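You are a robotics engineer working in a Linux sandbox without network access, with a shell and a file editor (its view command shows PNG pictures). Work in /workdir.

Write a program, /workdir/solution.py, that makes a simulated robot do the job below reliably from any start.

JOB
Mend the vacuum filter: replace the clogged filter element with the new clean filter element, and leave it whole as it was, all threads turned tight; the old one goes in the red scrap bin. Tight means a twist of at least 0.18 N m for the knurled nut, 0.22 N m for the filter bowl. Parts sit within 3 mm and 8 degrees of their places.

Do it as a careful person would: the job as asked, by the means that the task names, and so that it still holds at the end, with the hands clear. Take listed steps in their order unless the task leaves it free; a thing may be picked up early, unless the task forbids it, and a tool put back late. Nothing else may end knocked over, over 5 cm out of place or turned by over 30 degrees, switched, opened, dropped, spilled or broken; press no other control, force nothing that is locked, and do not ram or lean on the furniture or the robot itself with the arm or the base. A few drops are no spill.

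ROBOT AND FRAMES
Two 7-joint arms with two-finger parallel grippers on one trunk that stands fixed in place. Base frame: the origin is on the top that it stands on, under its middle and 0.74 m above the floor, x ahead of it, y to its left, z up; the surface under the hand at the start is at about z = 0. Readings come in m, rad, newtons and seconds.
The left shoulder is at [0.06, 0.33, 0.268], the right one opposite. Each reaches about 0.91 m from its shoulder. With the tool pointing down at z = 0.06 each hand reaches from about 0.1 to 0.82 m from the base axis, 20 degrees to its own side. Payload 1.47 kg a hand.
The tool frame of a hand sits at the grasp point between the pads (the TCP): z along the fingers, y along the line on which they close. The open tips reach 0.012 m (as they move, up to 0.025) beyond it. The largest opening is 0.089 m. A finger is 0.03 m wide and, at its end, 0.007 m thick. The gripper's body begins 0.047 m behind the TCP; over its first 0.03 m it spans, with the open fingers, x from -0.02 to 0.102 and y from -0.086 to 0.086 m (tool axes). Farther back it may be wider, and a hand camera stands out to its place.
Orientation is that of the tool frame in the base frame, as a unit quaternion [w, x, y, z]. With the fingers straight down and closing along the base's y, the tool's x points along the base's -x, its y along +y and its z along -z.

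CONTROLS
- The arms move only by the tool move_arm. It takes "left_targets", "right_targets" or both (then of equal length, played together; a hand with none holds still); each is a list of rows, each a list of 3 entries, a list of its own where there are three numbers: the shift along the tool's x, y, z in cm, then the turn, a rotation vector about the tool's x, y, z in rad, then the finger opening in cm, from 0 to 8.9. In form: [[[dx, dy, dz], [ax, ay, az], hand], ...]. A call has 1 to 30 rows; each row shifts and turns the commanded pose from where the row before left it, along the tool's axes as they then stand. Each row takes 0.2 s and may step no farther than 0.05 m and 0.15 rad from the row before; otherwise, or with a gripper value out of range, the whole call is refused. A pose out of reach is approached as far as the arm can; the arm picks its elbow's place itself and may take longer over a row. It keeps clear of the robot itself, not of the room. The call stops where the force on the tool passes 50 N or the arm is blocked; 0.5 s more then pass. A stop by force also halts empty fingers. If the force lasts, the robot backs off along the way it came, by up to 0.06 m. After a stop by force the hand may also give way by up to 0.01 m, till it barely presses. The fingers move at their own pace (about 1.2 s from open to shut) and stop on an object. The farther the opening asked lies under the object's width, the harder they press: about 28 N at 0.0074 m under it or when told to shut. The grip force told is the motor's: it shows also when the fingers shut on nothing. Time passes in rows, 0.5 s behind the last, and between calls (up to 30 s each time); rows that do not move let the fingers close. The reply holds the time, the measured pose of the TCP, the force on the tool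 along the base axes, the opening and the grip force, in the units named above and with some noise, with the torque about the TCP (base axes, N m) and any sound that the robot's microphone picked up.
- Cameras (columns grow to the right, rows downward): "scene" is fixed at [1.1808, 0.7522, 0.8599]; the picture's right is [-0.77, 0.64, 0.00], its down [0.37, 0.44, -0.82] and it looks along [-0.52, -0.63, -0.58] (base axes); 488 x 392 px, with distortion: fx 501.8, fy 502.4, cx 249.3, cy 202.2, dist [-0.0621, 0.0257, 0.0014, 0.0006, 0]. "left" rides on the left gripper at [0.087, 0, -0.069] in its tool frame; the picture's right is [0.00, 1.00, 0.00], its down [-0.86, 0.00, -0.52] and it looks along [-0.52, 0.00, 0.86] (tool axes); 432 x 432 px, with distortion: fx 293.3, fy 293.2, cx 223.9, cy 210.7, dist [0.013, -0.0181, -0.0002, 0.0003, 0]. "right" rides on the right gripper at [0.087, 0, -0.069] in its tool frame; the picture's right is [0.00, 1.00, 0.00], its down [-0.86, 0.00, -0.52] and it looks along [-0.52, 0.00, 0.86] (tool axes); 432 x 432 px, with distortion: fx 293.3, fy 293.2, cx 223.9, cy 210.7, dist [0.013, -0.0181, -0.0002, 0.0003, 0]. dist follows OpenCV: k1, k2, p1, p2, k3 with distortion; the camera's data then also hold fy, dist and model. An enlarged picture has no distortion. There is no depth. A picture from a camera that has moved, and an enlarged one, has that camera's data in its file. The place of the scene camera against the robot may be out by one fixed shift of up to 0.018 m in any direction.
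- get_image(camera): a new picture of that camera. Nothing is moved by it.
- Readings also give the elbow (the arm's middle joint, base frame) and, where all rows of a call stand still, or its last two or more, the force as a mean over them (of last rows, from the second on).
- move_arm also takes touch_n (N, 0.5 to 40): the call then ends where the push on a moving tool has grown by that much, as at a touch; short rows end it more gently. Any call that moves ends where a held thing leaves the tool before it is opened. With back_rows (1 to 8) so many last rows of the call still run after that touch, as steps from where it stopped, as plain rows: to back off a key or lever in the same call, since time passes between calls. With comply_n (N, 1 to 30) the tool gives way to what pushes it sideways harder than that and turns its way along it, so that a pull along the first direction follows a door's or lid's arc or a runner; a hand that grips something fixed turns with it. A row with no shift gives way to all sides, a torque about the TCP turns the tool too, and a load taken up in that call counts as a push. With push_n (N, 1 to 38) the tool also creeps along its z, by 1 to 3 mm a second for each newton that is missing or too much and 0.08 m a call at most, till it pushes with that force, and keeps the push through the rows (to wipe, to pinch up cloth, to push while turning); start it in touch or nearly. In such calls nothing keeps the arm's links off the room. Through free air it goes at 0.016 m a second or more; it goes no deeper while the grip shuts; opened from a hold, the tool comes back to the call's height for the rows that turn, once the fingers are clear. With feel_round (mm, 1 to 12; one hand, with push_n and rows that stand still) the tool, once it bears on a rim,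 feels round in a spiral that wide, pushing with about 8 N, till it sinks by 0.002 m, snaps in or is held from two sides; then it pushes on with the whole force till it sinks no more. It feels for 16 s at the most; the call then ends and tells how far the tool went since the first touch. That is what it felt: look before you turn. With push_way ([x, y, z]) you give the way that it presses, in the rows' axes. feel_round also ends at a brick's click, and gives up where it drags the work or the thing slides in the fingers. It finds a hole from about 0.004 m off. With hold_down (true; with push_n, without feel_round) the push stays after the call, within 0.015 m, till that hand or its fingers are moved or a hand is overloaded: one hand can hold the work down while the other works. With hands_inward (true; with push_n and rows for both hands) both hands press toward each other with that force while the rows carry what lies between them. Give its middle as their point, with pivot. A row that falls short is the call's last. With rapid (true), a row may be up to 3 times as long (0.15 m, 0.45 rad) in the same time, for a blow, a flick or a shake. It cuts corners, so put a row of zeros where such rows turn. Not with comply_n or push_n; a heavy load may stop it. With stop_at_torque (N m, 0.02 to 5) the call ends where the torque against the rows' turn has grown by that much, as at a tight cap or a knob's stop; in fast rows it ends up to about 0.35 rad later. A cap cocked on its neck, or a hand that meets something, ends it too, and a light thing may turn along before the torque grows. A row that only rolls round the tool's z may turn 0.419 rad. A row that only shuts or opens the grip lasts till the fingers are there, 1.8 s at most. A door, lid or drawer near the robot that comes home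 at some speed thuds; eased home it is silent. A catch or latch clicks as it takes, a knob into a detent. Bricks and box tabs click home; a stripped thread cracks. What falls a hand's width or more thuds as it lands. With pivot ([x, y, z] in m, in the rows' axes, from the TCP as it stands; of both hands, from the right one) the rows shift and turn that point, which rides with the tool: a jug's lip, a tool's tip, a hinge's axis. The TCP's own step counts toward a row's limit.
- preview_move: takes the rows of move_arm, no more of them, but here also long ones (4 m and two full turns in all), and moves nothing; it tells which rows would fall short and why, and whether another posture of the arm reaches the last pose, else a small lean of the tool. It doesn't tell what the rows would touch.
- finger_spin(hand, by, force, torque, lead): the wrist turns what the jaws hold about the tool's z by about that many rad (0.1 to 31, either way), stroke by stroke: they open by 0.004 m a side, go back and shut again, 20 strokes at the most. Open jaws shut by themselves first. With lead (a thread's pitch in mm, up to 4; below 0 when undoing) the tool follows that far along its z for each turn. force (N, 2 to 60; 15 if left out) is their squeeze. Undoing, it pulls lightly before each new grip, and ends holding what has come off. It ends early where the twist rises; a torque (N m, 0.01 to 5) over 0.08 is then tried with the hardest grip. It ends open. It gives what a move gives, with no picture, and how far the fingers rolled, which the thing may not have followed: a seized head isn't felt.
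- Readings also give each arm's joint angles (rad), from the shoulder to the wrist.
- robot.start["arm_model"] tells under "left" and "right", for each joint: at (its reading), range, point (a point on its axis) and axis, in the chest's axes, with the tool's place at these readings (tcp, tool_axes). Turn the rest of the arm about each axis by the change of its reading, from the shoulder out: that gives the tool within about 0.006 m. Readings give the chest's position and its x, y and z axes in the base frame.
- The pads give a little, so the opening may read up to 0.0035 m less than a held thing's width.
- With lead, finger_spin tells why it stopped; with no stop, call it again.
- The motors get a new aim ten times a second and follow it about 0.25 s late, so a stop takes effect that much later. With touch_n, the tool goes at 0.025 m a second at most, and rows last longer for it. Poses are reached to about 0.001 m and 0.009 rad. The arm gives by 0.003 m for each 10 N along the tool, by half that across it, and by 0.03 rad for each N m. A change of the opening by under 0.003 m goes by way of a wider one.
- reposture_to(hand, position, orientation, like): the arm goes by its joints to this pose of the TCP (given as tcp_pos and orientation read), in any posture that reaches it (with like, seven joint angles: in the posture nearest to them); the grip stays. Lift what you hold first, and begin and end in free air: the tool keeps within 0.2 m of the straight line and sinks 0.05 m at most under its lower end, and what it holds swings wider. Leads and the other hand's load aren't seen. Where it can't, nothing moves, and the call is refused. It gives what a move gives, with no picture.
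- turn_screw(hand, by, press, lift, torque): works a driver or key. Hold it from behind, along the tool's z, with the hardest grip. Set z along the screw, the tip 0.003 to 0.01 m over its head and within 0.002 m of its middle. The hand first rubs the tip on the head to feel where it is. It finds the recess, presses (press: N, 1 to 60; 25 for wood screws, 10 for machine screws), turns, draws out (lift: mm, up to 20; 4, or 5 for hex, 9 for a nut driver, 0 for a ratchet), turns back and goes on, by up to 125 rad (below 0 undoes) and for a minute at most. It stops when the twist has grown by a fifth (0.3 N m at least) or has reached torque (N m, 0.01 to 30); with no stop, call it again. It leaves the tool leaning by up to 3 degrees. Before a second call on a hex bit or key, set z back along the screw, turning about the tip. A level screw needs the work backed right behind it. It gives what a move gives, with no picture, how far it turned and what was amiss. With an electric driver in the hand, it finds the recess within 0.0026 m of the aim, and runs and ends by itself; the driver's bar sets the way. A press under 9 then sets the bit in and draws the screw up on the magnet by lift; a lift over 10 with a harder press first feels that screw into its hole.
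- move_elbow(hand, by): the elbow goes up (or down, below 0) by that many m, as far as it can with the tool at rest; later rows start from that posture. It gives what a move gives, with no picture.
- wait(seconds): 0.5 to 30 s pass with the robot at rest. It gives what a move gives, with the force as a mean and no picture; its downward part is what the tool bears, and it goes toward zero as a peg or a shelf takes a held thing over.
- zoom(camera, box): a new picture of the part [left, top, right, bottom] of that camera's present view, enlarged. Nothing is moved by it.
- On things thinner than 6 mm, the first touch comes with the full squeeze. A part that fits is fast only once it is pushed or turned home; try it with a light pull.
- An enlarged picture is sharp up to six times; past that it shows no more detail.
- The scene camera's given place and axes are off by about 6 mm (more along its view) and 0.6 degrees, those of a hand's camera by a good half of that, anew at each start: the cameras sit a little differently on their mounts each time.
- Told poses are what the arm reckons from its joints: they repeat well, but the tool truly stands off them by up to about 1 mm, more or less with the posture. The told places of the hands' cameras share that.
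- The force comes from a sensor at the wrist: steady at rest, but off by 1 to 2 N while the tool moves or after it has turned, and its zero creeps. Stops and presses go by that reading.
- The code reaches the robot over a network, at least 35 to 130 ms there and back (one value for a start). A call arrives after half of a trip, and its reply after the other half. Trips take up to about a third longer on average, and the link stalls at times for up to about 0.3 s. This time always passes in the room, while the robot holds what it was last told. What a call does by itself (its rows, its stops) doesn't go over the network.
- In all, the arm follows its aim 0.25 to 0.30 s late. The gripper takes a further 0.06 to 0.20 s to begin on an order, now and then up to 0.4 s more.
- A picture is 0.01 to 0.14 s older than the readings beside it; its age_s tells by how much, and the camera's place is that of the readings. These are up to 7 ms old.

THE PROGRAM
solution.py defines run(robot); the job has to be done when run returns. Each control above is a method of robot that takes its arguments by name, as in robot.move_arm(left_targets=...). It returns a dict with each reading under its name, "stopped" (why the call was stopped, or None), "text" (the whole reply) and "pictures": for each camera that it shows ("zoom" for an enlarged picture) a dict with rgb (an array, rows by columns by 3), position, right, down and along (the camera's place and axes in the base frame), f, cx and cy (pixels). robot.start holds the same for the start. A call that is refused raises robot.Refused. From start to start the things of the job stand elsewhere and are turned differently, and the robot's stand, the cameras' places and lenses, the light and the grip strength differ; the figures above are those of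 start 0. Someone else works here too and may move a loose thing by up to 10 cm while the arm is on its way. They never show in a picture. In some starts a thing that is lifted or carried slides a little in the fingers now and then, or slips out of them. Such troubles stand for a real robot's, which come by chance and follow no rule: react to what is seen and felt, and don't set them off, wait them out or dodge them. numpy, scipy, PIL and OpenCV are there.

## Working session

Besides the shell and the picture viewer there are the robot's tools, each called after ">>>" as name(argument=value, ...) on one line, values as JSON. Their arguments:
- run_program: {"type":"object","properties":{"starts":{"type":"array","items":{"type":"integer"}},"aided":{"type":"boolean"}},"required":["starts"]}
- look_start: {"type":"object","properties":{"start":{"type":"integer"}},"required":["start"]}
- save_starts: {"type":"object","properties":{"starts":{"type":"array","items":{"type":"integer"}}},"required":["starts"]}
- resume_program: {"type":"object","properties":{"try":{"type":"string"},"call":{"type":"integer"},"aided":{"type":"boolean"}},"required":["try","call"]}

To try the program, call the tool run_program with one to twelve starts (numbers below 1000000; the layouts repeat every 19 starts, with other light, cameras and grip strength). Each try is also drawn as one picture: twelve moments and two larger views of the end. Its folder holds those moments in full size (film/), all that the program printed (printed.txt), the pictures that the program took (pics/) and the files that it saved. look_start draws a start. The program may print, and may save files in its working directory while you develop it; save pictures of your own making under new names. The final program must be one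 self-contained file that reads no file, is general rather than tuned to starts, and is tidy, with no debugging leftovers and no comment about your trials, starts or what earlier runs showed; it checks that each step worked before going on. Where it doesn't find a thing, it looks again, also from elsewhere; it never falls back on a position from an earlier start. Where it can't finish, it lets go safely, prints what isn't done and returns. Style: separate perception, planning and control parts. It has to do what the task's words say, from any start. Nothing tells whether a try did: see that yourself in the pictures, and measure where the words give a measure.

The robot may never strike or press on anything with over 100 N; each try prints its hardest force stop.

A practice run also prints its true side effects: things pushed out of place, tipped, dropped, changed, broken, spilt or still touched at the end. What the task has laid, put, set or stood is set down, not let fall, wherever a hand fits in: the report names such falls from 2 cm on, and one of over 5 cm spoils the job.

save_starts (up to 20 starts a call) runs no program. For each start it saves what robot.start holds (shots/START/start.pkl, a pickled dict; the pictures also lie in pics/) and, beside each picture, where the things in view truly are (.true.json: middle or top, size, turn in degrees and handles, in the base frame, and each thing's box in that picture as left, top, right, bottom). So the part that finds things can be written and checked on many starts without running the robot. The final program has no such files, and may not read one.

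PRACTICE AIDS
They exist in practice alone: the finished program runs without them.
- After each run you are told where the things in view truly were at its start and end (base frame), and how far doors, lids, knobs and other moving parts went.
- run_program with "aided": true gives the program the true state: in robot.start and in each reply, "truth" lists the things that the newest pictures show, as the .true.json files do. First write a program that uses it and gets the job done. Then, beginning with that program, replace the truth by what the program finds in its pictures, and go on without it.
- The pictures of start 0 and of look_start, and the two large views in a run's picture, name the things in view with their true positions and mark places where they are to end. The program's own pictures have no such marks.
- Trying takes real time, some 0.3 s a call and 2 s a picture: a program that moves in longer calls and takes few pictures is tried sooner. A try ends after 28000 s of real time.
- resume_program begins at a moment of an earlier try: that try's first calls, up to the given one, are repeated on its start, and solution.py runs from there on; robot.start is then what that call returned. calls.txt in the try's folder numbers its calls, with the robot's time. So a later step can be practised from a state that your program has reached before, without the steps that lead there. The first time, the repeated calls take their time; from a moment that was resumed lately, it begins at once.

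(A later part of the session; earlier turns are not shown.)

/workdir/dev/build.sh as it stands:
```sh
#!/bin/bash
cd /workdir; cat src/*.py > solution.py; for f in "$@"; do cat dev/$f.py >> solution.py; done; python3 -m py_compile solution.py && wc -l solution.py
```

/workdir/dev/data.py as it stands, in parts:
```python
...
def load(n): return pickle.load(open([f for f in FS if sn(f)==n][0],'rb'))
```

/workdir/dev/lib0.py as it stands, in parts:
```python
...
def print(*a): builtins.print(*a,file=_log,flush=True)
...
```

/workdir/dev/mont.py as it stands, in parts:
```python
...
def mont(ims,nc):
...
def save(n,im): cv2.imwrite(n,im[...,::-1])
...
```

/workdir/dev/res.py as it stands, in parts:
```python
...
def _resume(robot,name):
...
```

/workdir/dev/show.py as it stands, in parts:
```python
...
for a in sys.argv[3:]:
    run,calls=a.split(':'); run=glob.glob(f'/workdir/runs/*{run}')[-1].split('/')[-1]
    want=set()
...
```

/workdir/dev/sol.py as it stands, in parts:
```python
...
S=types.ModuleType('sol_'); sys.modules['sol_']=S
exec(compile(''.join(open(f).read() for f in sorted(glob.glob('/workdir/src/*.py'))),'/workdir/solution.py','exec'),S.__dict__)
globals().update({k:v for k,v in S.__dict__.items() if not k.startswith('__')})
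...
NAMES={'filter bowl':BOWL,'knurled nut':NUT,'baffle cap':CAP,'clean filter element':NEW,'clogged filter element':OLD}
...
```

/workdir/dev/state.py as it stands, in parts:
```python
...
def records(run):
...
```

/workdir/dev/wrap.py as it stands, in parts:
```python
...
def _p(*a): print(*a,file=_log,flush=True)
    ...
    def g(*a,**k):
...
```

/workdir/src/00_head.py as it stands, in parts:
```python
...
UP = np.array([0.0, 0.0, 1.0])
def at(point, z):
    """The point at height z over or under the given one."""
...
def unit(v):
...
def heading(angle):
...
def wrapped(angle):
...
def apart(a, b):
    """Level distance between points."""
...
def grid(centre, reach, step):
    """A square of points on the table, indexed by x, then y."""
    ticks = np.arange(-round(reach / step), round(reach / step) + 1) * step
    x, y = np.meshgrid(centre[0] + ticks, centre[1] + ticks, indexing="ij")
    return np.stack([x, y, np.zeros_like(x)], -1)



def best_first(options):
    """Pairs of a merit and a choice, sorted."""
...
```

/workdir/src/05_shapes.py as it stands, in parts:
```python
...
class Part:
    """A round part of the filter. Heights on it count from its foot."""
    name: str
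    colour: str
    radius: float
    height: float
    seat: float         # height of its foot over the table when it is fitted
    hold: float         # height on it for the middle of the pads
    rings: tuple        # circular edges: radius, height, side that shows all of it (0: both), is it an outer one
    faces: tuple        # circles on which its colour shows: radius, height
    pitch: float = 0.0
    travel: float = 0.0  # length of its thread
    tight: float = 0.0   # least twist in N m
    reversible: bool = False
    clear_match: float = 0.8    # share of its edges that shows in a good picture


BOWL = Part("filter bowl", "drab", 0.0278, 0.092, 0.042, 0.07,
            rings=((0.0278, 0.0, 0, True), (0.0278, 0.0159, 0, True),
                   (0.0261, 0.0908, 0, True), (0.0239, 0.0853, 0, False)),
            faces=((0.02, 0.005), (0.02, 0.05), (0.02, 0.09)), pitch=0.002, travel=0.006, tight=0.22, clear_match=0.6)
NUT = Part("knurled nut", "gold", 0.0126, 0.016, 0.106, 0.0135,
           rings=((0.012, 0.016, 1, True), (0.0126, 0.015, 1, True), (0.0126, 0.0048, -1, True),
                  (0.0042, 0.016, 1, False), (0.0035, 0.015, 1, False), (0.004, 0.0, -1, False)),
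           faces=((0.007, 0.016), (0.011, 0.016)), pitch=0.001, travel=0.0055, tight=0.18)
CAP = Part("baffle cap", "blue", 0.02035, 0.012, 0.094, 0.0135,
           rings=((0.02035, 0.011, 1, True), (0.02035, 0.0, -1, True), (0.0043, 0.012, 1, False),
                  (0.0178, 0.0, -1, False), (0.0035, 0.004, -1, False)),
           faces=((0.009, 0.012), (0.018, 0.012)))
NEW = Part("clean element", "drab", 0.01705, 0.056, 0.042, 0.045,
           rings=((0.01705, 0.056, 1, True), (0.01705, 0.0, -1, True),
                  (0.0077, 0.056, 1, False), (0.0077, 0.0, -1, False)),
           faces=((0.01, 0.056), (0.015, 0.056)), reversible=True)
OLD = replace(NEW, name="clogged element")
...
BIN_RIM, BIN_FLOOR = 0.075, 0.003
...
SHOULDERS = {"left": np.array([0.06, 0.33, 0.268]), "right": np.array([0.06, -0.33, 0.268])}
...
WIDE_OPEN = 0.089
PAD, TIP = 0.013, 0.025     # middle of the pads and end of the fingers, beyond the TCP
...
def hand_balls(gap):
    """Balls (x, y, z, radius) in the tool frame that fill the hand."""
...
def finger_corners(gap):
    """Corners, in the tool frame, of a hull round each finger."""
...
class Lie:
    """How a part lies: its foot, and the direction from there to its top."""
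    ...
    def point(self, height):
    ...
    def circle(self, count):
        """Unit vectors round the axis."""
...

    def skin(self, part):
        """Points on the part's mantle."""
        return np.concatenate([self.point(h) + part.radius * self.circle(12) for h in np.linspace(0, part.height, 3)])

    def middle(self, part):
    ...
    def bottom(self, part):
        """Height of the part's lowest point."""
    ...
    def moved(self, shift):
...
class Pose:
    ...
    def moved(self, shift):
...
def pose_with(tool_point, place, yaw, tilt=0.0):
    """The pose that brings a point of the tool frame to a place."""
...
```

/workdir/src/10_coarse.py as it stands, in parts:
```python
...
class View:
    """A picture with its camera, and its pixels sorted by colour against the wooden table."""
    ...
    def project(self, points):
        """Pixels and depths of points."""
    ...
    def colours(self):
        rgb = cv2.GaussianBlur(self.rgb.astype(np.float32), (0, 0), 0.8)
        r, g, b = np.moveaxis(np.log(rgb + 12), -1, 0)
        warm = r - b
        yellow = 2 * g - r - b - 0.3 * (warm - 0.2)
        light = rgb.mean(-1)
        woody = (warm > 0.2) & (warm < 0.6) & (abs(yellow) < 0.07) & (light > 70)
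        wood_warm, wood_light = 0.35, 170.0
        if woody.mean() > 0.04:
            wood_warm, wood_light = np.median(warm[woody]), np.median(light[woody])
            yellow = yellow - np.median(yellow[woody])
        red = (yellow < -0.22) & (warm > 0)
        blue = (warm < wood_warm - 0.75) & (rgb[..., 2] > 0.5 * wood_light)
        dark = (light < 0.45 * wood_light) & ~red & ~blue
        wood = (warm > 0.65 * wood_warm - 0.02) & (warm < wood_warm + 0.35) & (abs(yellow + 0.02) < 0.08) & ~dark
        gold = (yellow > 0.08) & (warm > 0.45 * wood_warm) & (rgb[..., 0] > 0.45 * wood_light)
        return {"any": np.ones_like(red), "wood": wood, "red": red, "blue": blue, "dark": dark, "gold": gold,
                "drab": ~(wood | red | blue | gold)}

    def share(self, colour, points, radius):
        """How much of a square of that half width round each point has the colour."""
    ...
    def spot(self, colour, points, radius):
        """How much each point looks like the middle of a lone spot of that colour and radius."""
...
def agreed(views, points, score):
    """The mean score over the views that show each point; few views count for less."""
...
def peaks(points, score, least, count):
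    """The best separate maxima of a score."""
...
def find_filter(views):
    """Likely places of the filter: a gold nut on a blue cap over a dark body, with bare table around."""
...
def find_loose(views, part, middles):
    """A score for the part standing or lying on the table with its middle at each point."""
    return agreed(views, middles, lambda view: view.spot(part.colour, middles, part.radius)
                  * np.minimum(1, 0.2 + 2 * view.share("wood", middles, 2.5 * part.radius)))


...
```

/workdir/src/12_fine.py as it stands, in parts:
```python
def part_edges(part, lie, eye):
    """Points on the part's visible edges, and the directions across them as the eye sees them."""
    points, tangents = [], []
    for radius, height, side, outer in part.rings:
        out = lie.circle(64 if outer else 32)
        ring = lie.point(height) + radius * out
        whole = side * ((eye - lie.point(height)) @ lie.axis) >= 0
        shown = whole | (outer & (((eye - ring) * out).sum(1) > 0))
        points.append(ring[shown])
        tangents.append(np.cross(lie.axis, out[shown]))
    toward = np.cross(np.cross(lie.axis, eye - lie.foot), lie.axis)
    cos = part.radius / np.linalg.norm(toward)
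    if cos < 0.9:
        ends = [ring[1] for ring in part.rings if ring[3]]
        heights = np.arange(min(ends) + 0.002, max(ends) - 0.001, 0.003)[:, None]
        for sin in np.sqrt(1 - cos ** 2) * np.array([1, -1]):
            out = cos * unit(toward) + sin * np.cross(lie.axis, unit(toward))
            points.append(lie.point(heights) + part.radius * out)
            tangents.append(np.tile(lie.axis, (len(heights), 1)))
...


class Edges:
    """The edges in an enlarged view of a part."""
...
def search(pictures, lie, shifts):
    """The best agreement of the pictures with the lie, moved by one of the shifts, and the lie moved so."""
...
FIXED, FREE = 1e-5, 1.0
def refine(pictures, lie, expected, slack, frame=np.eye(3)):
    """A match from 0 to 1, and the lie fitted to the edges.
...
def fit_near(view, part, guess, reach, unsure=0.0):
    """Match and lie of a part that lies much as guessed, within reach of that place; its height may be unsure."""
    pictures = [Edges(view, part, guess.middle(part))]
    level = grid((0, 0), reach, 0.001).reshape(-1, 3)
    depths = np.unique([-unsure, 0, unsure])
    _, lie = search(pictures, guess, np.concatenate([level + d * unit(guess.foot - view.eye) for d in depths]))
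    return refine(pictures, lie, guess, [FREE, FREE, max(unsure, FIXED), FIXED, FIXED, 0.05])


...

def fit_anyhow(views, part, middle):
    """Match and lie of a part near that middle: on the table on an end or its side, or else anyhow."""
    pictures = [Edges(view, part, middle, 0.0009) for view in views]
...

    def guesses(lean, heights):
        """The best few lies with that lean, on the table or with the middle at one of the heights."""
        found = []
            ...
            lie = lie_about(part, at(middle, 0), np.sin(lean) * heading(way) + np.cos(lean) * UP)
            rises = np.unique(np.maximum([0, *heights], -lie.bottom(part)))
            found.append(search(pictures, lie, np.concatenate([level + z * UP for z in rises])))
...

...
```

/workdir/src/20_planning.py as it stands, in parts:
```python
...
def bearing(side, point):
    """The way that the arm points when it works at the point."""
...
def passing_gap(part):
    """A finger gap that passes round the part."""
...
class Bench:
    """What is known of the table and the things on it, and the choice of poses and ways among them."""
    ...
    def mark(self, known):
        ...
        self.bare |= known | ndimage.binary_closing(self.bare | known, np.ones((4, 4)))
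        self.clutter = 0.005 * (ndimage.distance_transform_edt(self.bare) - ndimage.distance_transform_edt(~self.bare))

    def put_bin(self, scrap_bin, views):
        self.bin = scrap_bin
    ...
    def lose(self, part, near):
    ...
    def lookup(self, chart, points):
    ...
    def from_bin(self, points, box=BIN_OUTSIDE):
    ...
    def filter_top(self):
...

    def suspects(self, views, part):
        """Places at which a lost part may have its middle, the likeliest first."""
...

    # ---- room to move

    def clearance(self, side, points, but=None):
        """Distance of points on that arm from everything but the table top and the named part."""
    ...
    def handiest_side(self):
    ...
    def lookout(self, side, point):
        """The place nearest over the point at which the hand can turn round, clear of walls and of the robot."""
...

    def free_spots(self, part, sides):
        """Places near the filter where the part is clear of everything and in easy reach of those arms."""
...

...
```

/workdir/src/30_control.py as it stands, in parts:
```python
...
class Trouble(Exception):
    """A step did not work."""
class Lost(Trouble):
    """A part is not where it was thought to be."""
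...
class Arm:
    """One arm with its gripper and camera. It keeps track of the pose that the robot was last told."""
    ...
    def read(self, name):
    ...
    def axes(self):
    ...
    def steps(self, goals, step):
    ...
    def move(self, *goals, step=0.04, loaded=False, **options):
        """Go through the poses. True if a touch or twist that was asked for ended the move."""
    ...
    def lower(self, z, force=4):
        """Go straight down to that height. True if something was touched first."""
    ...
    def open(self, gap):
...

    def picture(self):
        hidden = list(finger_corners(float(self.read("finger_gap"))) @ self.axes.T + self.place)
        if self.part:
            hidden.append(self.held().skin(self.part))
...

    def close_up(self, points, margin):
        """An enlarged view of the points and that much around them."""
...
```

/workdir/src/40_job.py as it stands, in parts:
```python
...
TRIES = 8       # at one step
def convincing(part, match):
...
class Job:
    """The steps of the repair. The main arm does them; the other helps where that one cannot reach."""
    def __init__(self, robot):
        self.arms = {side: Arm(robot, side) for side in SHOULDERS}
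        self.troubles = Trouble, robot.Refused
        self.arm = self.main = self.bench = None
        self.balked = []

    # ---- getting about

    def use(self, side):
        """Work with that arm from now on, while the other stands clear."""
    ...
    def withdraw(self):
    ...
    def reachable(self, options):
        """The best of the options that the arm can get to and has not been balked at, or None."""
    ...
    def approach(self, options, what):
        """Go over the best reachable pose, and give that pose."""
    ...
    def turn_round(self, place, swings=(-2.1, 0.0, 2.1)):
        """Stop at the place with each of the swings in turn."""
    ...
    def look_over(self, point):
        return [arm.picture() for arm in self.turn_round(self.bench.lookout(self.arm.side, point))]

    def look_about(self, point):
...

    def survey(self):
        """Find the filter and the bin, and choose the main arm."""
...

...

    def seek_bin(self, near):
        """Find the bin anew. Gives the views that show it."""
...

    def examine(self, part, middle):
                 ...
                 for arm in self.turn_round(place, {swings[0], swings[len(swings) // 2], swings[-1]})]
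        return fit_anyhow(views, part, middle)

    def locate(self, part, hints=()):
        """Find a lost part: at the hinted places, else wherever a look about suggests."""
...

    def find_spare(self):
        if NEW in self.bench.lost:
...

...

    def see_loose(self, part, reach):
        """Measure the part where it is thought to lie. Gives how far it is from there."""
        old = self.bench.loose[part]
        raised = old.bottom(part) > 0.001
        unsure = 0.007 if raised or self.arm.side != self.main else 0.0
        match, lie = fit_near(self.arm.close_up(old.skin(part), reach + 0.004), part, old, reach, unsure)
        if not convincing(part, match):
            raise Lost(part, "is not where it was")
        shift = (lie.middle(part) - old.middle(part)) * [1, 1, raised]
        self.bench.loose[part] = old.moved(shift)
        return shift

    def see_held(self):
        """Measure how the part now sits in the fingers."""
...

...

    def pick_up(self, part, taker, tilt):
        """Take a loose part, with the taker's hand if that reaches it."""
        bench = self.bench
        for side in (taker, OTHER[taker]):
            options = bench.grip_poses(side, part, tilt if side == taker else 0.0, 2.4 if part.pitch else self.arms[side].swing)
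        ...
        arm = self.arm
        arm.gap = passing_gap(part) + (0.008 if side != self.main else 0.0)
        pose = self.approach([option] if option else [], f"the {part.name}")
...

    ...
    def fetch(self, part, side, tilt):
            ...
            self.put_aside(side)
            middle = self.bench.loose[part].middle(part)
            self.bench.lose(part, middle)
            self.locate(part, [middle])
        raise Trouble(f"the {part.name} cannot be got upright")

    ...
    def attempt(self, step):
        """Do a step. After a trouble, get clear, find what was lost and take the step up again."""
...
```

View /workdir/dev/m.png

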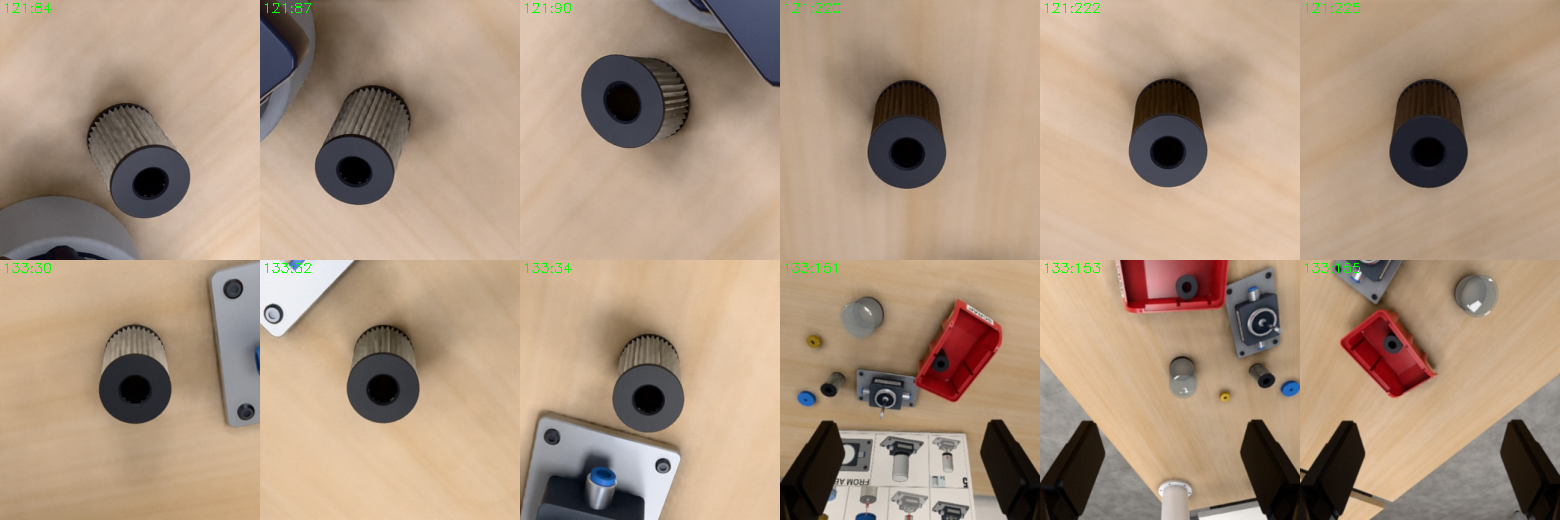

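```bash
cd /workdir && cat > dev/ed.py <<'EOF'
import glob
def sub(old,new,count=1):
    hits=[(f,open(f).read()) for f in sorted(glob.glob('/workdir/src/*.py'))]
    hits=[(f,s) for f,s in hits if old in s]
    assert len(hits)==1 and hits[0][1].count(old)==count,(old[:60],[(f,s.count(old)) for f,s in hits])
    open(hits[0][0],'w').write(hits[0][1].replace(old,new))
def between(a,b,new):
    hits=[(f,open(f).read()) for f in sorted(glob.glob('/workdir/src/*.py'))]
    hits=[(f,s) for f,s in hits if a in s]
    assert len(hits)==1 and hits[0][1].count(a)==1,a
    f,s=hits[0]; i=s.index(a); j=s.index(b,i+1) if b else len(s)
    open(f,'w').write(s[:i]+new+s[j:])
EOF
cd dev && python3 - <<'EOF'
from ed import *
sub("np.zeros_like(x)], -1)\n\n\n\ndef best_first","np.zeros_like(x)], -1)\n\n\ndef best_first")
sub("""        self.arms = {side: Arm(robot, side) for side in SHOULDERS}
        self.troubles = Trouble, robot.Refused
        self.arm = self.main = self.bench = None
        self.balked = []
""","""        self.arms = {side: Arm(robot, side) for side in SHOULDERS}
        self.scene = View(robot.start["pictures"]["scene"])
        self.troubles = Trouble, robot.Refused
        self.arm = self.main = self.bench = None
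        self.balked, self.visited = [], []
""")
sub("""        return [arm.picture() for arm in self.turn_round(self.bench.lookout(self.arm.side, point))]
""","""        \"\"\"Wide views from over the point, with the parts whose places are known blanked out.\"\"\"
        known = [lie.skin(part, 0.004) for part, lie in self.bench.loose.items()]
        return [arm.picture(known) for arm in self.turn_round(self.bench.lookout(self.arm.side, point))]
""")
between("    def survey(self):","    def seek_bin",'''    def first_views(self):
        """Wide views from both hands, turned round where they stand."""
        views = []
        for arm in self.arms.values():
            start = arm.pose
            for swing in np.copysign(2.1, arm.swing) * np.array([1, 0, -1]):
                arm.move(replace(start, yaw=bearing(arm.side, start.pos) + swing))
                views.append(arm.picture())
        return views

    def survey(self):
        """Find the filter and the bin, and choose the main arm. The hand stays high until the filter is certain."""
        views = self.bench.views if self.bench else self.first_views()
        places = find_filter([self.scene, *views]) + find_filter([self.scene]) + list(0.4 * heading(np.array([0, 0.6, -0.6])))
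        place = min(places, key=lambda place: sum(apart(place, old) < 0.03 for old in self.visited))
        self.visited.append(place)
        self.bench = Bench(views, place)
        self.main = self.use(self.bench.handiest_side()).side
        views += self.look_over(place)
        stud = min(find_filter(views[-3:]) or [place], key=lambda found: apart(found, place))
        if apart(stud, place) > 0.06:
            raise Trouble("the filter is not in sight")
        self.bench = bench = Bench(views, self.calibrate(stud, self.bench.lookout(self.main, stud), 0.003))
        bench.stud = self.calibrate(bench.stud, at(bench.stud, bench.filter_top() + 0.03), 0.0012)
        if not bench.bin:
            self.bench = Bench(views + self.seek_bin(bench.stud), bench.stud)
        self.bench.lose(NEW, bench.stud)

    def calibrate(self, stud, place, tolerance):
        """Look at the nut from all sides: that tells how the camera sits on the hand, and gives the filter's axis."""
        guess, rows, seen = Lie(at(stud, NUT.seat), UP), [], []
        for swings in ((-2.1, 0.0, 2.1), (-2.6, -1.0, 1.0)):
            for arm in self.turn_round(place, swings):
                match, lie = fit_near(arm.close_up(guess.skin(NUT), 0.02), NUT, guess, 0.02, 0.007)
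                if match > 0.45:
                    rows.append(np.c_[np.eye(3)[:, :2], -arm.axes])
                    seen.append(lie.foot - NUT.seat * UP)
            for chosen in combinations(range(len(seen)), 3):
                left, right = np.vstack([rows[i] for i in chosen]), np.concatenate([seen[i] for i in chosen])
                answer, _, _, spread = np.linalg.lstsq(left, right, rcond=None)
                if abs(left @ answer - right).max() < tolerance and spread.min() > 1 and abs(answer[2:]).max() < 0.02:
                    arm.eye_shift = arm.eye_shift + answer[2:]
                    return at(answer, 0)
        raise Trouble("the filter is not in sight")

''')
sub('''    def skin(self, part):
        """Points on the part's mantle."""
        return np.concatenate([self.point(h) + part.radius * self.circle(12) for h in np.linspace(0, part.height, 3)])
''','''    def skin(self, part, margin=0.0):
        """Points on the part's mantle, or that far outside it."""
        heights = np.linspace(-margin, part.height + margin, 3)
        return np.concatenate([self.point(height) + (part.radius + margin) * self.circle(12) for height in heights])
''')
sub('''    def picture(self):
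        hidden = list(finger_corners(float(self.read("finger_gap"))) @ self.axes.T + self.place)
''','''    def picture(self, hidden=()):
        hidden = [*hidden, *finger_corners(float(self.read("finger_gap"))) @ self.axes.T + self.place]
''')
sub('''        self.clutter = 0.005 * (ndimage.distance_transform_edt(self.bare) - ndimage.distance_transform_edt(~self.bare))
''','''        self.clutter = 0.005 * (ndimage.distance_transform_edt(self.bare) - ndimage.distance_transform_edt(~self.bare))
        self.bulky = 0.005 * ndimage.distance_transform_edt(self.clutter > -0.04) - 0.04
''')
between("    def suspects(self","    # ---- room to move",'''    def is_open(self, points):
        """Whether a part can lie at each point: on the table, and not within something bulky."""
        return (self.lookup(self.inland, points) > 0.01) & (self.lookup(self.bulky, points) > 0.004)

    def is_free(self, part, lie):
        """Whether the part can lie so, without being inside anything that is known."""
        middle = lie.middle(part)
        others = [other.middle(its) for its, other in self.loose.items()]
        others += [at(self.stud, its.seat + its.height / 2) for its in self.fitted if its.reversible and part.reversible]
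        return self.is_open(middle) and all(np.linalg.norm(middle - other) > 0.012 for other in others)

    def floor(self, point):
        """Height of what a part at that point would lie on."""
        return BIN_FLOOR if self.from_bin(point) < 0 else 0.0

    def suspects(self, views, part):
        """Places at which a lost part may have its middle, the likeliest first."""
        near = self.lost[part]
        points = grid(near, 0.48, 0.004)[..., None, :] + np.array([0.01, 0.03, 0.05])[:, None] * UP
        score = find_loose(views, part, points)
        by_filter = apart(points, self.stud) < 0.09
        score[by_filter] -= 0.8 * np.maximum(find_loose(self.views, part, points[by_filter]), 0)
        places = peaks(points, score * self.is_open(points) * (1 - apart(points, near)), 0.05, 4)
        if apart(near, self.stud) < 0.08 and BOWL not in self.fitted:
            places.insert(0, at(self.stud, part.seat + part.height / 2 + 0.01))
        return places

''')
sub('''    return agreed(views, middles, lambda view: view.spot(part.colour, middles, part.radius)
                  * np.minimum(1, 0.2 + 2 * view.share("wood", middles, 2.5 * part.radius)))''','''    return agreed(views, middles, lambda view: view.spot(part.colour, middles, part.radius)
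                  * np.minimum(1, 0.2 + 2 * view.share("ground", middles, 2.5 * part.radius)))''')
sub('''                "drab": ~(wood | red | blue | gold)}''','''                "ground": wood | red, "drab": ~(wood | red | blue | gold)}''')
sub('''        return fit_anyhow(views, part, middle)
''','''        match, lie = fit_anyhow(views, part, middle, bench.floor(middle))
        return match * bench.is_free(part, lie), lie
''')
sub('''def fit_anyhow(views, part, middle):
    """Match and lie of a part near that middle: on the table on an end or its side, or else anyhow."""''','''def fit_anyhow(views, part, middle, floor):
    """Match and lie of a part near that middle: on a floor of that height on an end or its side, or else anyhow."""''')
sub("on the table or with the middle at one of the heights","on the floor or with the middle at one of the heights")
sub("np.maximum([0, *heights], -lie.bottom(part))","np.maximum([0, *heights], floor - lie.bottom(part))")
EOF
cat > abuse.py <<'EOF'


# ---- development: injected drops, truth-assisted search
_rng=np.random.default_rng(); _drops={}; _PDROP=0.6; _MAXDROP=1; _HELP=True; _step=[0]
_move=Arm.move; _rows=Arm.rows; _arm_now=[None]
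def _mv(s,*goals,**k):
    key=(_step[0],s.part)
    far=goals and max(np.linalg.norm(g.pos-s.pose.pos) for g in goals)
    _arm_now[0]=None
    if s.part and far and far>0.04 and 'touch_n' not in k and _drops.get(key,0)<_MAXDROP and _rng.random()<_PDROP*(1 if len(goals)>1 else 0.25):
        _drops[key]=_drops.get(key,0)+1; _arm_now[0]=s
    return _move(s,*goals,**k)
def _rw(s,poses,gap):
    rows=_rows(s,poses,gap)
    if _arm_now[0] is s:
        _arm_now[0]=None; k=int(_rng.integers(0,max(len(rows)-2,1)))
        rows+= [[[0,0,0],[0,0,0],rows[-1][2]] for _ in range(min(30-len(rows),max(0,k+8-len(rows))))]
        for r in rows[k:k+5]: r[2]=round(200*s.part.radius+0.5,2)
        _p('!! INJECT',s.part.name,k,len(rows))
    return rows
Arm.move=_mv; Arm.rows=_rw
_att=Job.attempt
def _attempt(s,step): _step[0]+=1; return _att(s,step)
Job.attempt=_attempt
_TN={BOWL:'filter bowl',NUT:'knurled nut',CAP:'baffle cap',NEW:'clean filter element',OLD:'clogged filter element'}
_sus=Bench.suspects; _exa=Job.examine; _px=[None]; _ds=open('ds.pkl','wb')
def _suspects(s,views,part):
    r=_sus(s,views,part); T=_px[0] and _px[0]._T.get(_TN[part])
    if T:
        e=[int(1e3*apart(p,np.array(T[0]))) for p in r]; _p('## suspects',part.name,T,e); print('## suspects',part.name,T,e)
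        _pk.dump(('wide',part.name,T,[{k:v for k,v in vars(w).items() if k!='colours'} for w in views],s.lost[part],s.stud),_ds); _ds.flush()
        if _HELP: return [r[int(np.argmin(e))] if e and min(e)<20 else np.array(T[0])]
    return r
_fa=fit_anyhow
def fit_anyhow(views,part,middle,floor):
    m,lie=_fa(views,part,middle,floor); T=_px[0]._T.get(_TN[part])
    if T:
        _pk.dump(('zoom',part.name,T,[{k:v for k,v in vars(w).items() if k!='colours'} for w in views],middle,floor),_ds); _ds.flush()
        msg=f'## fit {part.name} {m:.2f} err {np.round((lie.middle(part)-T[0])*1e3)} tilt {np.degrees(np.arccos(np.clip(lie.axis[2],-1,1))):.0f} true {T[1]}'
        _p(msg); print(msg)
    return m,lie
_ini=Job.__init__
def _init(s,robot): _px[0]=robot; _ini(s,robot)
Job.__init__=_init; Bench.suspects=_suspects; TRIES=4
EOF
cd .. && dev/build.sh wrap abuse
```

```text
1605 solution.py
```

>>> run_program(starts=[140], aided=true)

```text
start 140: the program ran to its end; ended at 462 s after 277 calls; force stops 0; side effects: filter clogged was dropped, not set down; picture: runs/022_start140/film.png
truly, at the start (base frame, m): clean filter element middle [0.031, -0.082, 0.028], turned 27.0 degrees; baffle cap middle [0.14, 0.08, 0.1], turned -90.0 degrees; knurled nut middle [0.14, 0.08, 0.114], turned -90.0 degrees; filter bowl middle [0.14, 0.08, 0.088], turned -90.0 degrees; clogged filter element middle [0.14, 0.08, 0.07], turned -90.0 degrees; leaflet middle [0.39, 0.2, 0.133], turned -96.0 degrees
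truly, at the end (base frame, m): clean filter element middle [0.031, -0.082, 0.028], turned 27.0 degrees; baffle cap middle [0.319, -0.112, 0.006], turned -161.0 degrees; knurled nut middle [0.18, -0.005, 0.012], turned 175.0 degrees; filter bowl middle [0.189, -0.09, 0.046], turned 44.0 degrees; clogged filter element middle [0.282, -0.102, 0.017], turned 8.0 degrees; leaflet middle [0.39, 0.2, 0.133], turned -96.0 degrees
## suspects clean element ([0.031, -0.082, 0.028], 0) [11, 85, 268, 22]
## fit clean element 0.93 err [-1. -1.  0.] tilt 0 true 0
!! put_aside Lost('the knurled nut slipped out of the fingers')
## suspects knurled nut ([0.18, -0.005, 0.012], 156) [2, 29]
## fit knurled nut 0.87 err [-1. -1.  2.] tilt 156 true 156
!! put_aside Lost('the clogged element slipped out of the fingers')
## suspects clogged element ([0.282, -0.102, 0.017], 90) [21, 11, 252, 151]
## fit clogged element 0.89 err [-2.  0.  0.] tilt 90 true 90
!! pick_up Lost('the clogged element is not where it was')
## suspects clogged element ([0.282, -0.102, 0.017], 90) [13, 19, 108, 255]
## fit clogged element 0.90 err [-1.  0.  0.] tilt 90 true 90
!! pick_up Lost('the clogged element is not where it was')
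## suspects clogged element ([0.282, -0.102, 0.017], 90) [13, 18, 113, 257]
## fit clogged element 0.88 err [-1.  0.  0.] tilt 90 true 90
!! pick_up Lost('the clogged element is not where it was')
Stopped because the clogged element is not where it was. Not done: put the clogged element in the bin; fit the clean element; fit the baffle cap; fit the knurled nut; fit the filter bowl; take the hand away.
```

```bash
cd /workdir && cat > dev/lg.sh <<'EOF'
#!/bin/bash
d=$(ls -d /workdir/runs/*$1 | tail -1)
grep -v ' zoom \|get_image\|>> take \|= examine\|^  File\|^    [~^a-z]\|^ *[~^]' $d/log.txt | sed "s/move_arm/mv/; s/  */ /g; s/\.0000//g; s/ filter element//" | if [ -z "$Q" ]; then sed 's/ q \[[^]]*\] el [-0-9.]*//'; else cat; fi | uniq | cut -c1-${W:-170}
EOF
dev/lg.sh 022_start140 | awk '/INJECT clog/{f=1} f' | head -48
```

```text
!! INJECT clogged element 10 18
 172 288.0 r mv 18 [ 308.1 -210.2 158.7] F [0.2, -0.1, 0.5] Tz -0.02 gap 0.0244 0.1 {'heard': 'thud'}
 T baffle cap [0.32, -0.111, 0.006] tilt 0 yaw -161.0 [0.0, 0.012]
 T clogged [0.282, -0.102, 0.017] tilt 90 yaw 12.0 [-0.005, 0.039]
!! put_aside Lost('the clogged element slipped out of the fingers')
>> locate [clogged element]
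 173 292.1 r mv 15 [ 314.7 -210.1 309.7] F [0.2, -0.2, -0.7] Tz 0.01 gap 0.0885 0.0 
 174 293.1 r move_elbow 0 {'hand': 'right', 'by': 0.2} [ 314.8 -210.6 310. ] F [0.3, 0.0, -0.2] Tz 0.0 gap 0.0885 0.1 
 176 295.4 r mv 7 [ 315. -209.7 309.3] F [0.3, 0.0, 0.7] Tz -0.03 gap 0.0885 0.0 
 178 297.5 r mv 6 [ 314.6 -209.7 309.6] F [0.1, 0.4, -1.8] Tz 0.04 gap 0.0885 0.0 
 179 298.7 r move_elbow 0 {'hand': 'right', 'by': 0.2} [ 314.9 -209.3 309.8] F [0.1, -0.1, -1.4] Tz 0.05 gap 0.0885 0.0 
 = suspects [[.,.,.]] [[ 0.2881 -0.1222 0.03 ],[ 0.2801 -0.0902 0.03 ],[ 0.1281 -0.3022 0.05 ],[0.1801 0.0098 0.03 ]] 0.7s
## suspects clogged element ([0.282, -0.102, 0.017], 90) [21, 11, 252, 151]
>> examine [clogged element,[ 0.2801 -0.0902 0.03 ]]
 181 301.8 r mv 5 [279.4 -89.6 189.6] F [0.1, 0.2, -1.5] Tz 0.07 gap 0.0885 0.1 
 183 303.8 r mv 6 [279.8 -90.1 190.1] F [0.2, 0.2, 0.1] Tz -0.01 gap 0.0885 0.1 
 185 305.9 r mv 6 [279.8 -90.3 189.5] F [0.0, -0.1, -0.2] Tz 0.0 gap 0.0885 0.1 
 186 307.2 r move_elbow 0 {'hand': 'right', 'by': 0.2} [279.7 -90.3 189.5] F [0.1, 0.0, 0.3] Tz 0.0 gap 0.0885 0.1 
 = fit_anyhow [clogged element] [0.8940,Lie[274.8 -74.2 17. ][ 0.2 -0.98 0. ]] 1.2s
## fit clogged element 0.89 err [-2. 0. 0.] tilt 90 true 90
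>> scrap []
>> plan_scrapping []
 = reachable [[-0.0019,Pose[ 6.5 188.8 59.7],-0.95,-0.45]] [-0.0019,Pose[ 6.5 188.8 59.7],-0.95,-0.45] 0.6s
 189 314.9 r mv 10 [ 419.9 -329.3 331.1] F [-0.1, -0.1, 0.5] Tz -0.03 gap 0.0885 0.1 
 190 316.0 r move_elbow 0 {'hand': 'right', 'by': 0.2} [ 419.8 -329.3 330.4] F [0.2, 0.1, 0.6] Tz -0.03 gap 0.0885 0.0 
 191 318.6 r mv 10 [ 279. -329.3 629.4] F [0.2, 0.2, 0.0] Tz -0.03 gap 0.0885 0.0 
 192 preview left hand would fall short: row 13 (row 13: the arm would meet the robot's body; short by 0.017 m and 0.052 rad; another posture of the arm reaches the last 
 193 preview left hand would fall short: row 20 (row 20: the arm would meet the robot's body; short by 0.101 m and 0.0 rad; no clear posture reaches the last pose from he
 194 preview left hand would fall short: row 9, 10, 11, 12, 13, 14 (row 9: the arm would meet the robot's body; short by 0.011 m and 0.035 rad; another posture of the arm
 = reachable [[0.0142,Pose[ 33.1 195.4 60.6],-1.47,-0.25]] [0.0089,Pose[ 32.4 195.4 60.6],-1.67,-0.25] 2.9s
 = plan_scrapping [] [left,-0.2500] 6.7s
>> fetch [clogged element,left,-0.2500]
>> pick_up [clogged element,left,-0.2500]
 = reachable [[-0.0301,Pose[ 283.1 -114.1 32. ],-1.37,-0.45]] [-0.0301,Pose[ 283.1 -114.1 32. ],-1.37,-0.45] 0.8s
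 = reachable [[-0.0301,Pose[ 283.1 -114.1 32. ],-1.37,-0.45]] [-0.0301,Pose[ 283.1 -114.1 32. ],-1.37,-0.45] 1.0s
 198 328.6 l mv 17 [ 283.5 -114.7 126.3] F [0.1, -1.3, 0.0] Tz -0.01 gap 0.0608 0.0 
 199 329.9 l move_elbow 0 {'hand': 'left', 'by': 0.2} [ 284.4 -114.2 126.2] F [-0.4, -0.8, 0.3] Tz -0.04 gap 0.0608 0.0 
 = fit_near [clogged element] [0.6373,Lie[273.3 -68.4 12.2][ 0.21 -0.98 0. ]] 0.2s
 201 331.2 l mv 2 [ 281.5 -108.3 126.3] F [-0.5, -0.9, 0.0] Tz -0.03 gap 0.0608 0.0 
 202 335.7 l mv 19 {'touch_n': 4} [ 282. -109.5 37.3] F [-0.1, -0.1, 1.0] Tz 0.01 gap 0.0608 0.2 {'stopped': '19 (left hand): touch'}
 T baffle cap [0.32, -0.112, 0.006] tilt 0 yaw -161.0 [0.0, 0.012]
 = fit_near [clogged element] [0.3177,Lie[271.4 -50.2 11.9][ 0.18 -0.98 0. ]] 0.2s
!! pick_up Lost('the clogged element is not where it was')
 204 337.4 l mv 4 [ 281.7 -108.2 126.8] F [0.0, 0.0, -0.4] Tz -0.01 gap 0.0608 0.0 
 T baffle cap [0.32, -0.111, 0.006] tilt 0 yaw -161.0 [0.0, 0.012]
>> locate [clogged element]
 205 342.4 l mv 18 [396.6 451.3 328.6] F [-0.3, 0.0, -0.2] Tz 0.0 gap 0.0608 0.1 
 206 345.0 l mv 10 [268.8 402.4 630.1] F [0.1, -0.2, -0.5] Tz 0.0 gap 0.0608 0.2 
```

```bash
cd /workdir/dev && python3 show.py 6 260 022_start140:175-187,200-203,125-140
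```

```text
12
```

View /workdir/dev/m.png

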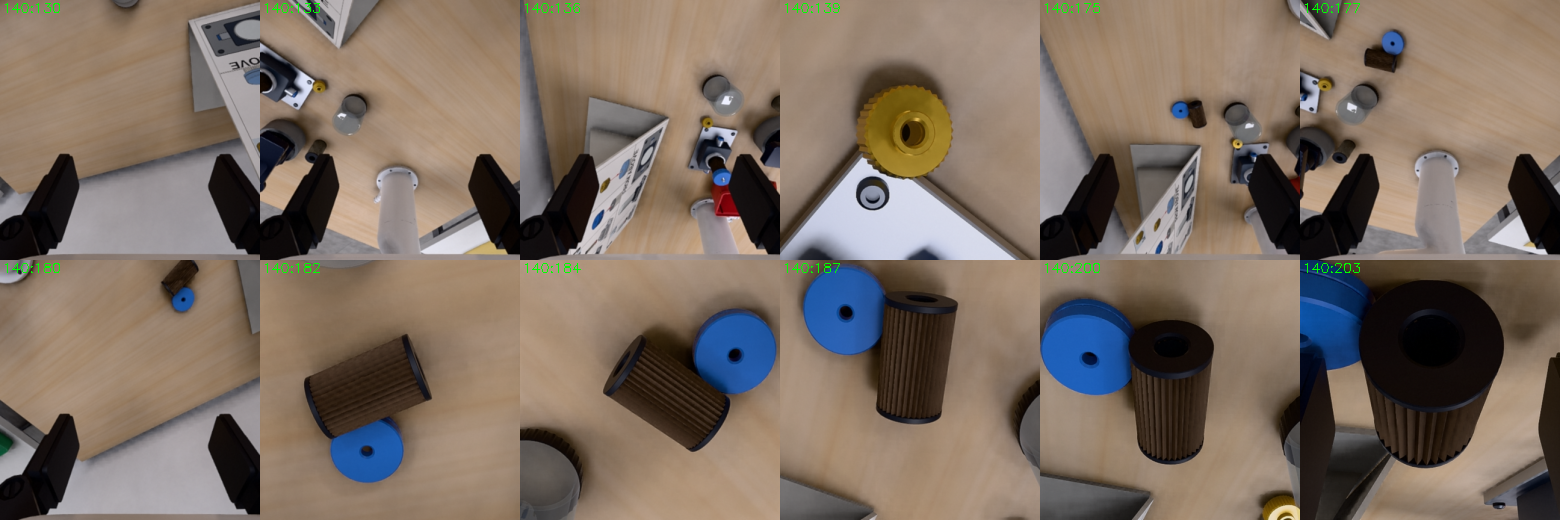

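```bash
cd /workdir/dev && cat >> sol.py <<'EOF'
def draw(view,part,lies,size=400,text=''):
    k=size/view.rgb.shape[0]; im=cv2.resize(view.rgb,None,fx=k,fy=k,interpolation=cv2.INTER_AREA if k<1 else cv2.INTER_CUBIC)
    for lie,col in zip(lies,((0,255,0),(255,0,255),(255,255,0))):
        for u,v in (view.project(part_edges(part,lie,view.eye)[0])[0]+.5)*k-.5: cv2.circle(im,(int(round(u)),int(round(v))),0,col,-1)
    cv2.putText(im,text,(2,12),0,.45,(0,255,0)); return im
def calls(run): return {n:(name,k,r) for n,name,k,r in records(glob.glob(f'/workdir/runs/*{run}')[-1].split('/')[-1])}
def zoomview(C,n,shift=0.0): return View(C[n][2]['pictures']['zoom'],shift)
def asview(d): v=object.__new__(View); v.__dict__.update(d); return v
def dataset(kind):
    out=[]
    for f in sorted(glob.glob('/workdir/runs/*/ds.pkl')):
        with open(f,'rb') as h:
            try:
                while True:
                    x=pickle.load(h)
                    if x[0]==kind: out.append((f.split('/')[-2],{p.name:p for p in NAMES.values()}[x[1]],x[2],[asview(d) for d in x[3]],*x[4:]))
            except EOFError: pass
    return out
EOF
cat > t11.py <<'EOF'
from sol import *
C=calls('022_start140'); ims=[]
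g=Lie(np.array([274.8,-74.2,17])/1e3,unit(np.array([.2,-.98,0])))
for n in (200,203):
    v=zoomview(C,n); P=[Edges(v,OLD,g.middle(OLD))]
    sh=np.array(list(product(*[np.arange(-.012,.0121,.001)]*3)))
    _,l=search(P,g,sh); m,l=refine(P,l,l,[FREE]*3+[FIXED,FIXED,.05]); print(m,l.foot*1e3,l.axis,v.eye)
    m2,l2=fit_near(v,OLD,g,0.02 if n==200 else .006,.007); print(m2,l2.foot*1e3)
    ims.append(draw(v,OLD,[l,l2],640))
save('m.png',mont(ims,2))
EOF
python3 t11.py; grep '= stud' ../runs/022_start140/log.txt
```

```text
0.6372806429862976 [273.327 -68.372  12.136] [ 0.207 -0.978  0.   ] [ 0.307 -0.22   0.151]
0.6373684061691165 [273.334 -68.405  12.178]
0.5700927637517452 [274.64  -67.743  11.935] [ 0.174 -0.985  0.   ] [ 0.305 -0.215  0.063]
0.5701878145337105 [274.644 -67.76   11.946]
  = stud [0.15  0.085 0.   ] [-0.0029 -0.0069 -0.0022]
  = stud [0.1384 0.0797 0.    ] [-0.0028 -0.0063 -0.004 ]
```

View /workdir/dev/m.png

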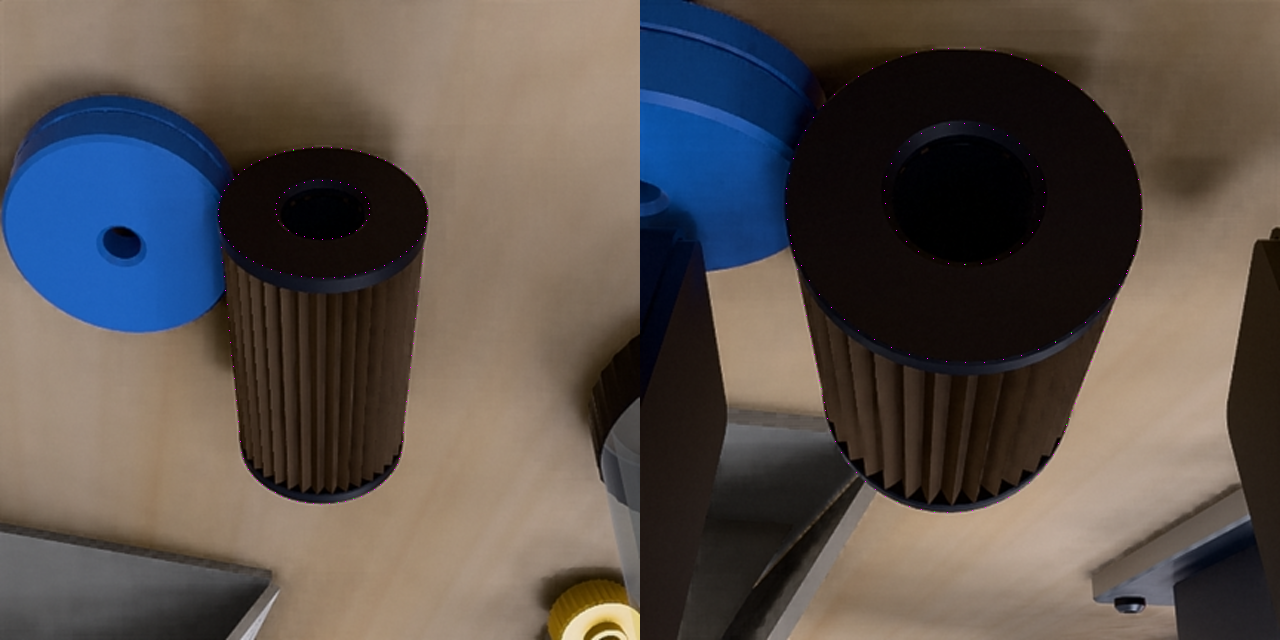

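```bash
cd /workdir/dev && python3 - <<'EOF'
from ed import *
sub("red = (yellow < -0.22) & (warm > 0)","red = (yellow < -0.22) & (warm > 0) & (rgb[..., 0] > 0.25 * wood_light)")
sub("""    reversible: bool = False
""","""    reversible: bool = False
    inset: float = 0.0   # of its mantle from its rims
""")
sub("faces=((0.01, 0.056), (0.015, 0.056)), reversible=True)","faces=((0.01, 0.056), (0.015, 0.056)), reversible=True, inset=0.0006)")
sub("points.append(lie.point(heights) + part.radius * out)","points.append(lie.point(heights) + (part.radius - part.inset) * out)")
sub("""    level = grid((0, 0), reach, 0.001).reshape(-1, 3)
    depths = np.unique([-unsure, 0, unsure])
    _, lie = search(pictures, guess, np.concatenate([level + d * unit(guess.foot - view.eye) for d in depths]))
    return refine(pictures, lie, guess, [FREE, FREE, max(unsure, FIXED), FIXED, FIXED, 0.05])
""","""    shifts = grid((0, 0), reach, 0.001).reshape(-1, 3)
    if unsure:
        ray = unit(guess.middle(part) - view.eye)
        shifts = np.concatenate([shifts @ view.axes + depth * ray for depth in (-unsure, 0, unsure)])
    slack = [FREE, FREE, max(unsure, FIXED), FIXED, FIXED, 0.05]
    return refine(pictures, search(pictures, guess, shifts)[1], guess, slack)
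""")
between("    def see_loose(self","    def see_held",'''    def see_loose(self, part, reach):
        """Make sure that the part lies where it is thought to. Gives how far off the main arm's camera finds it."""
        old, exact = self.bench.loose[part], self.arm.side == self.main
        raised = old.bottom(part) > 0.001
        reach, unsure = (reach, 0.004 * raised) if exact else (0.014, 0.007)
        match, lie = fit_near(self.arm.close_up(old.skin(part), reach + 0.004), part, old, reach, unsure)
        if not convincing(part, match):
            raise Lost(part, "is not where it was")
        shift = (lie.middle(part) - old.middle(part)) * [exact, exact, exact and raised]
        self.bench.loose[part] = old.moved(shift)
        return shift

''')
sub('arm.gap = passing_gap(part) + (0.008 if side != self.main else 0.0)','arm.gap = passing_gap(part)')
EOF
cat > t12.py <<'EOF'
from sol import *
D=[d for d in dataset('zoom') if d[1].reversible]
for inset in (0,.0003,.0005,.0007,.001):
    out=[]
    for run,part,T,views,middle,floor in D:
        p=replace(part,inset=inset); m,l=fit_anyhow(views,p,middle,floor); out.append(round(m,3))
    C=calls('022_start140'); g=Lie(np.array([274.8,-74.2,17])/1e3,unit(np.array([.2,-.98,0])))
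    print(inset,np.array(out),[round(float(fit_near(zoomview(C,n),p,g,.014,.007)[0]),3) for n in (200,203)])
EOF
python3 t12.py
```

```text
0 [0.925 0.913 0.909 0.905] [0.868, 0.869]
0.0003 [0.931 0.906 0.901 0.896] [0.859, 0.87]
0.0005 [0.885 0.847 0.856 0.859] [0.8, 0.852]
0.0007 [0.818 0.801 0.812 0.814] [0.699, 0.694]
0.001 [0.802 0.772 0.734 0.744] [0.709, 0.702]
```

```bash
cd /workdir/dev && python3 - <<'EOF'
from ed import *
sub("""    inset: float = 0.0   # of its mantle from its rims
""","")
sub(", inset=0.0006)",")")
sub("(part.radius - part.inset) * out","part.radius * out")
sub('''    def free_spots(self, part, sides):''','''    def way_out(self, side, part):
        """The shift that frees a part which has rolled against something, or None if fingers fit on both sides."""
        lie = self.loose[part]
        if abs(lie.axis[2]) > 0.3:
            return None
        across = unit(np.cross(lie.axis, UP))
        shifts = np.array([0, 0.025, -0.025, 0.04, -0.04, 0.055, -0.055])[:, None] * across
        fingers = lie.middle(part) + np.outer([1, -1], across) * (part.radius + 0.012)
        room = np.minimum(self.clearance(side, shifts[:, None] + fingers, part).min(1), 0.025)
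        return shifts[room.argmax()] if room[0] < min(0.004, room.max() - 0.004) else None

    def drag_poses(self, side, part):
        """Poses with the fingers at the ends of a lying part or, if it is too long, on its back; and their gap."""
        lie = self.loose[part]
        by_ends = part.height < WIDE_OPEN - 0.02
        gap, tip = (part.height + 0.014, -0.006) if by_ends else (1.4 * part.radius, 0.7 * part.radius)
        way = bearing(side, lie.foot)
        turns = wrapped(np.arctan2(lie.axis[1], lie.axis[0]) - way + np.pi / 2 * (by_ends + np.array([0, 2])))
        poses = [pose_with(TIP * UP, lie.middle(part) + tip * UP, way + turn, tilt)
                 for turn, tilt in product(turns, (0.0, 0.3, -0.3) if by_ends else [0.0])]
        return best_first((self.room(side, pose, hand_balls(gap), part), pose) for pose in poses), gap

    def free_spots(self, part, sides):''')
sub('''    def pick_up(self, part, taker, tilt):
        """Take a loose part, with the taker's hand if that reaches it."""
        bench = self.bench
''','''    def drag(self, part, shift):
        """Draw a lying part along the table."""
        arm = self.use(self.main)
        options, gap = self.bench.drag_poses(arm.side, part)
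        arm.gap = gap
        pose = self.approach(options, f"the {part.name}")
        self.see_loose(part, 0.006)
        arm.lower(pose.pos[2], 2)
        arm.open(min(gap, part.height - 0.004))
        arm.move(arm.pose.moved(shift + 0.001 * UP), step=0.005, touch_n=6)
        arm.open(gap)
        self.withdraw()
        self.look_again(part, self.bench.loose[part].middle(part) + shift)

    def pick_up(self, part, taker, tilt):
        """Take a loose part, with the taker's hand if that reaches it."""
        bench = self.bench
        shift = bench.way_out(self.main, part)
        if shift is not None and self.use(self.main) and self.reachable(bench.drag_poses(self.main, part)[0]):
            self.drag(part, shift)
''')
sub('''            middle = self.bench.loose[part].middle(part)
            self.bench.lose(part, middle)
            self.locate(part, [middle])
''','''            self.look_again(part, self.bench.loose[part].middle(part))
''')
sub('''    def find_spare(self):''','''    def look_again(self, part, middle):
        """See how a part has come to rest that was let go there."""
        self.bench.lose(part, middle)
        self.locate(part, [middle])

    def find_spare(self):''')
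EOF
cat > cont.py <<'EOF'
def _probe(robot):
    job=_resume(robot,_STATE); steps=job.steps()
    if '_px' in globals(): _px[0]=job.arm.robot
    if '_before' in globals(): _before(job)
    for k in _STEPS:
        try: job.attempt(steps[k][1])
        except job.troubles as t: print('STOPPED',steps[k][0],t); return
EOF
cat > mk.sh <<'EOF'
#!/bin/bash
# mk.sh RUN CALL 'python config'
cd /workdir; r=$(basename $(ls -d runs/*$1 | tail -1))
[ -f dev/states/${r}_$2.pkl ] || python3 dev/state.py $r $2 | tail -1
printf "\n_STATE='${r}_$2'\n$3\n" > dev/cfg.py; dev/build.sh wrap abuse res cont cfg
EOF
chmod +x mk.sh; ./mk.sh 022_start140 188 '_STEPS=range(5,11); _PDROP=0.8; _drops[(1,OLD)]=1'
```

```text
[] {'clean element': array([ 0.03 , -0.083,  0.   ]), 'filter bowl': array([ 0.188, -0.091,  0.   ]), 'knurled nut': array([ 0.179, -0.009,  0.021]), 'baffle cap': array([ 0.318, -0.111,  0.   ]), 'clogged element': array([ 0.275, -0.074,  0.017])} right None
1683 solution.py
```

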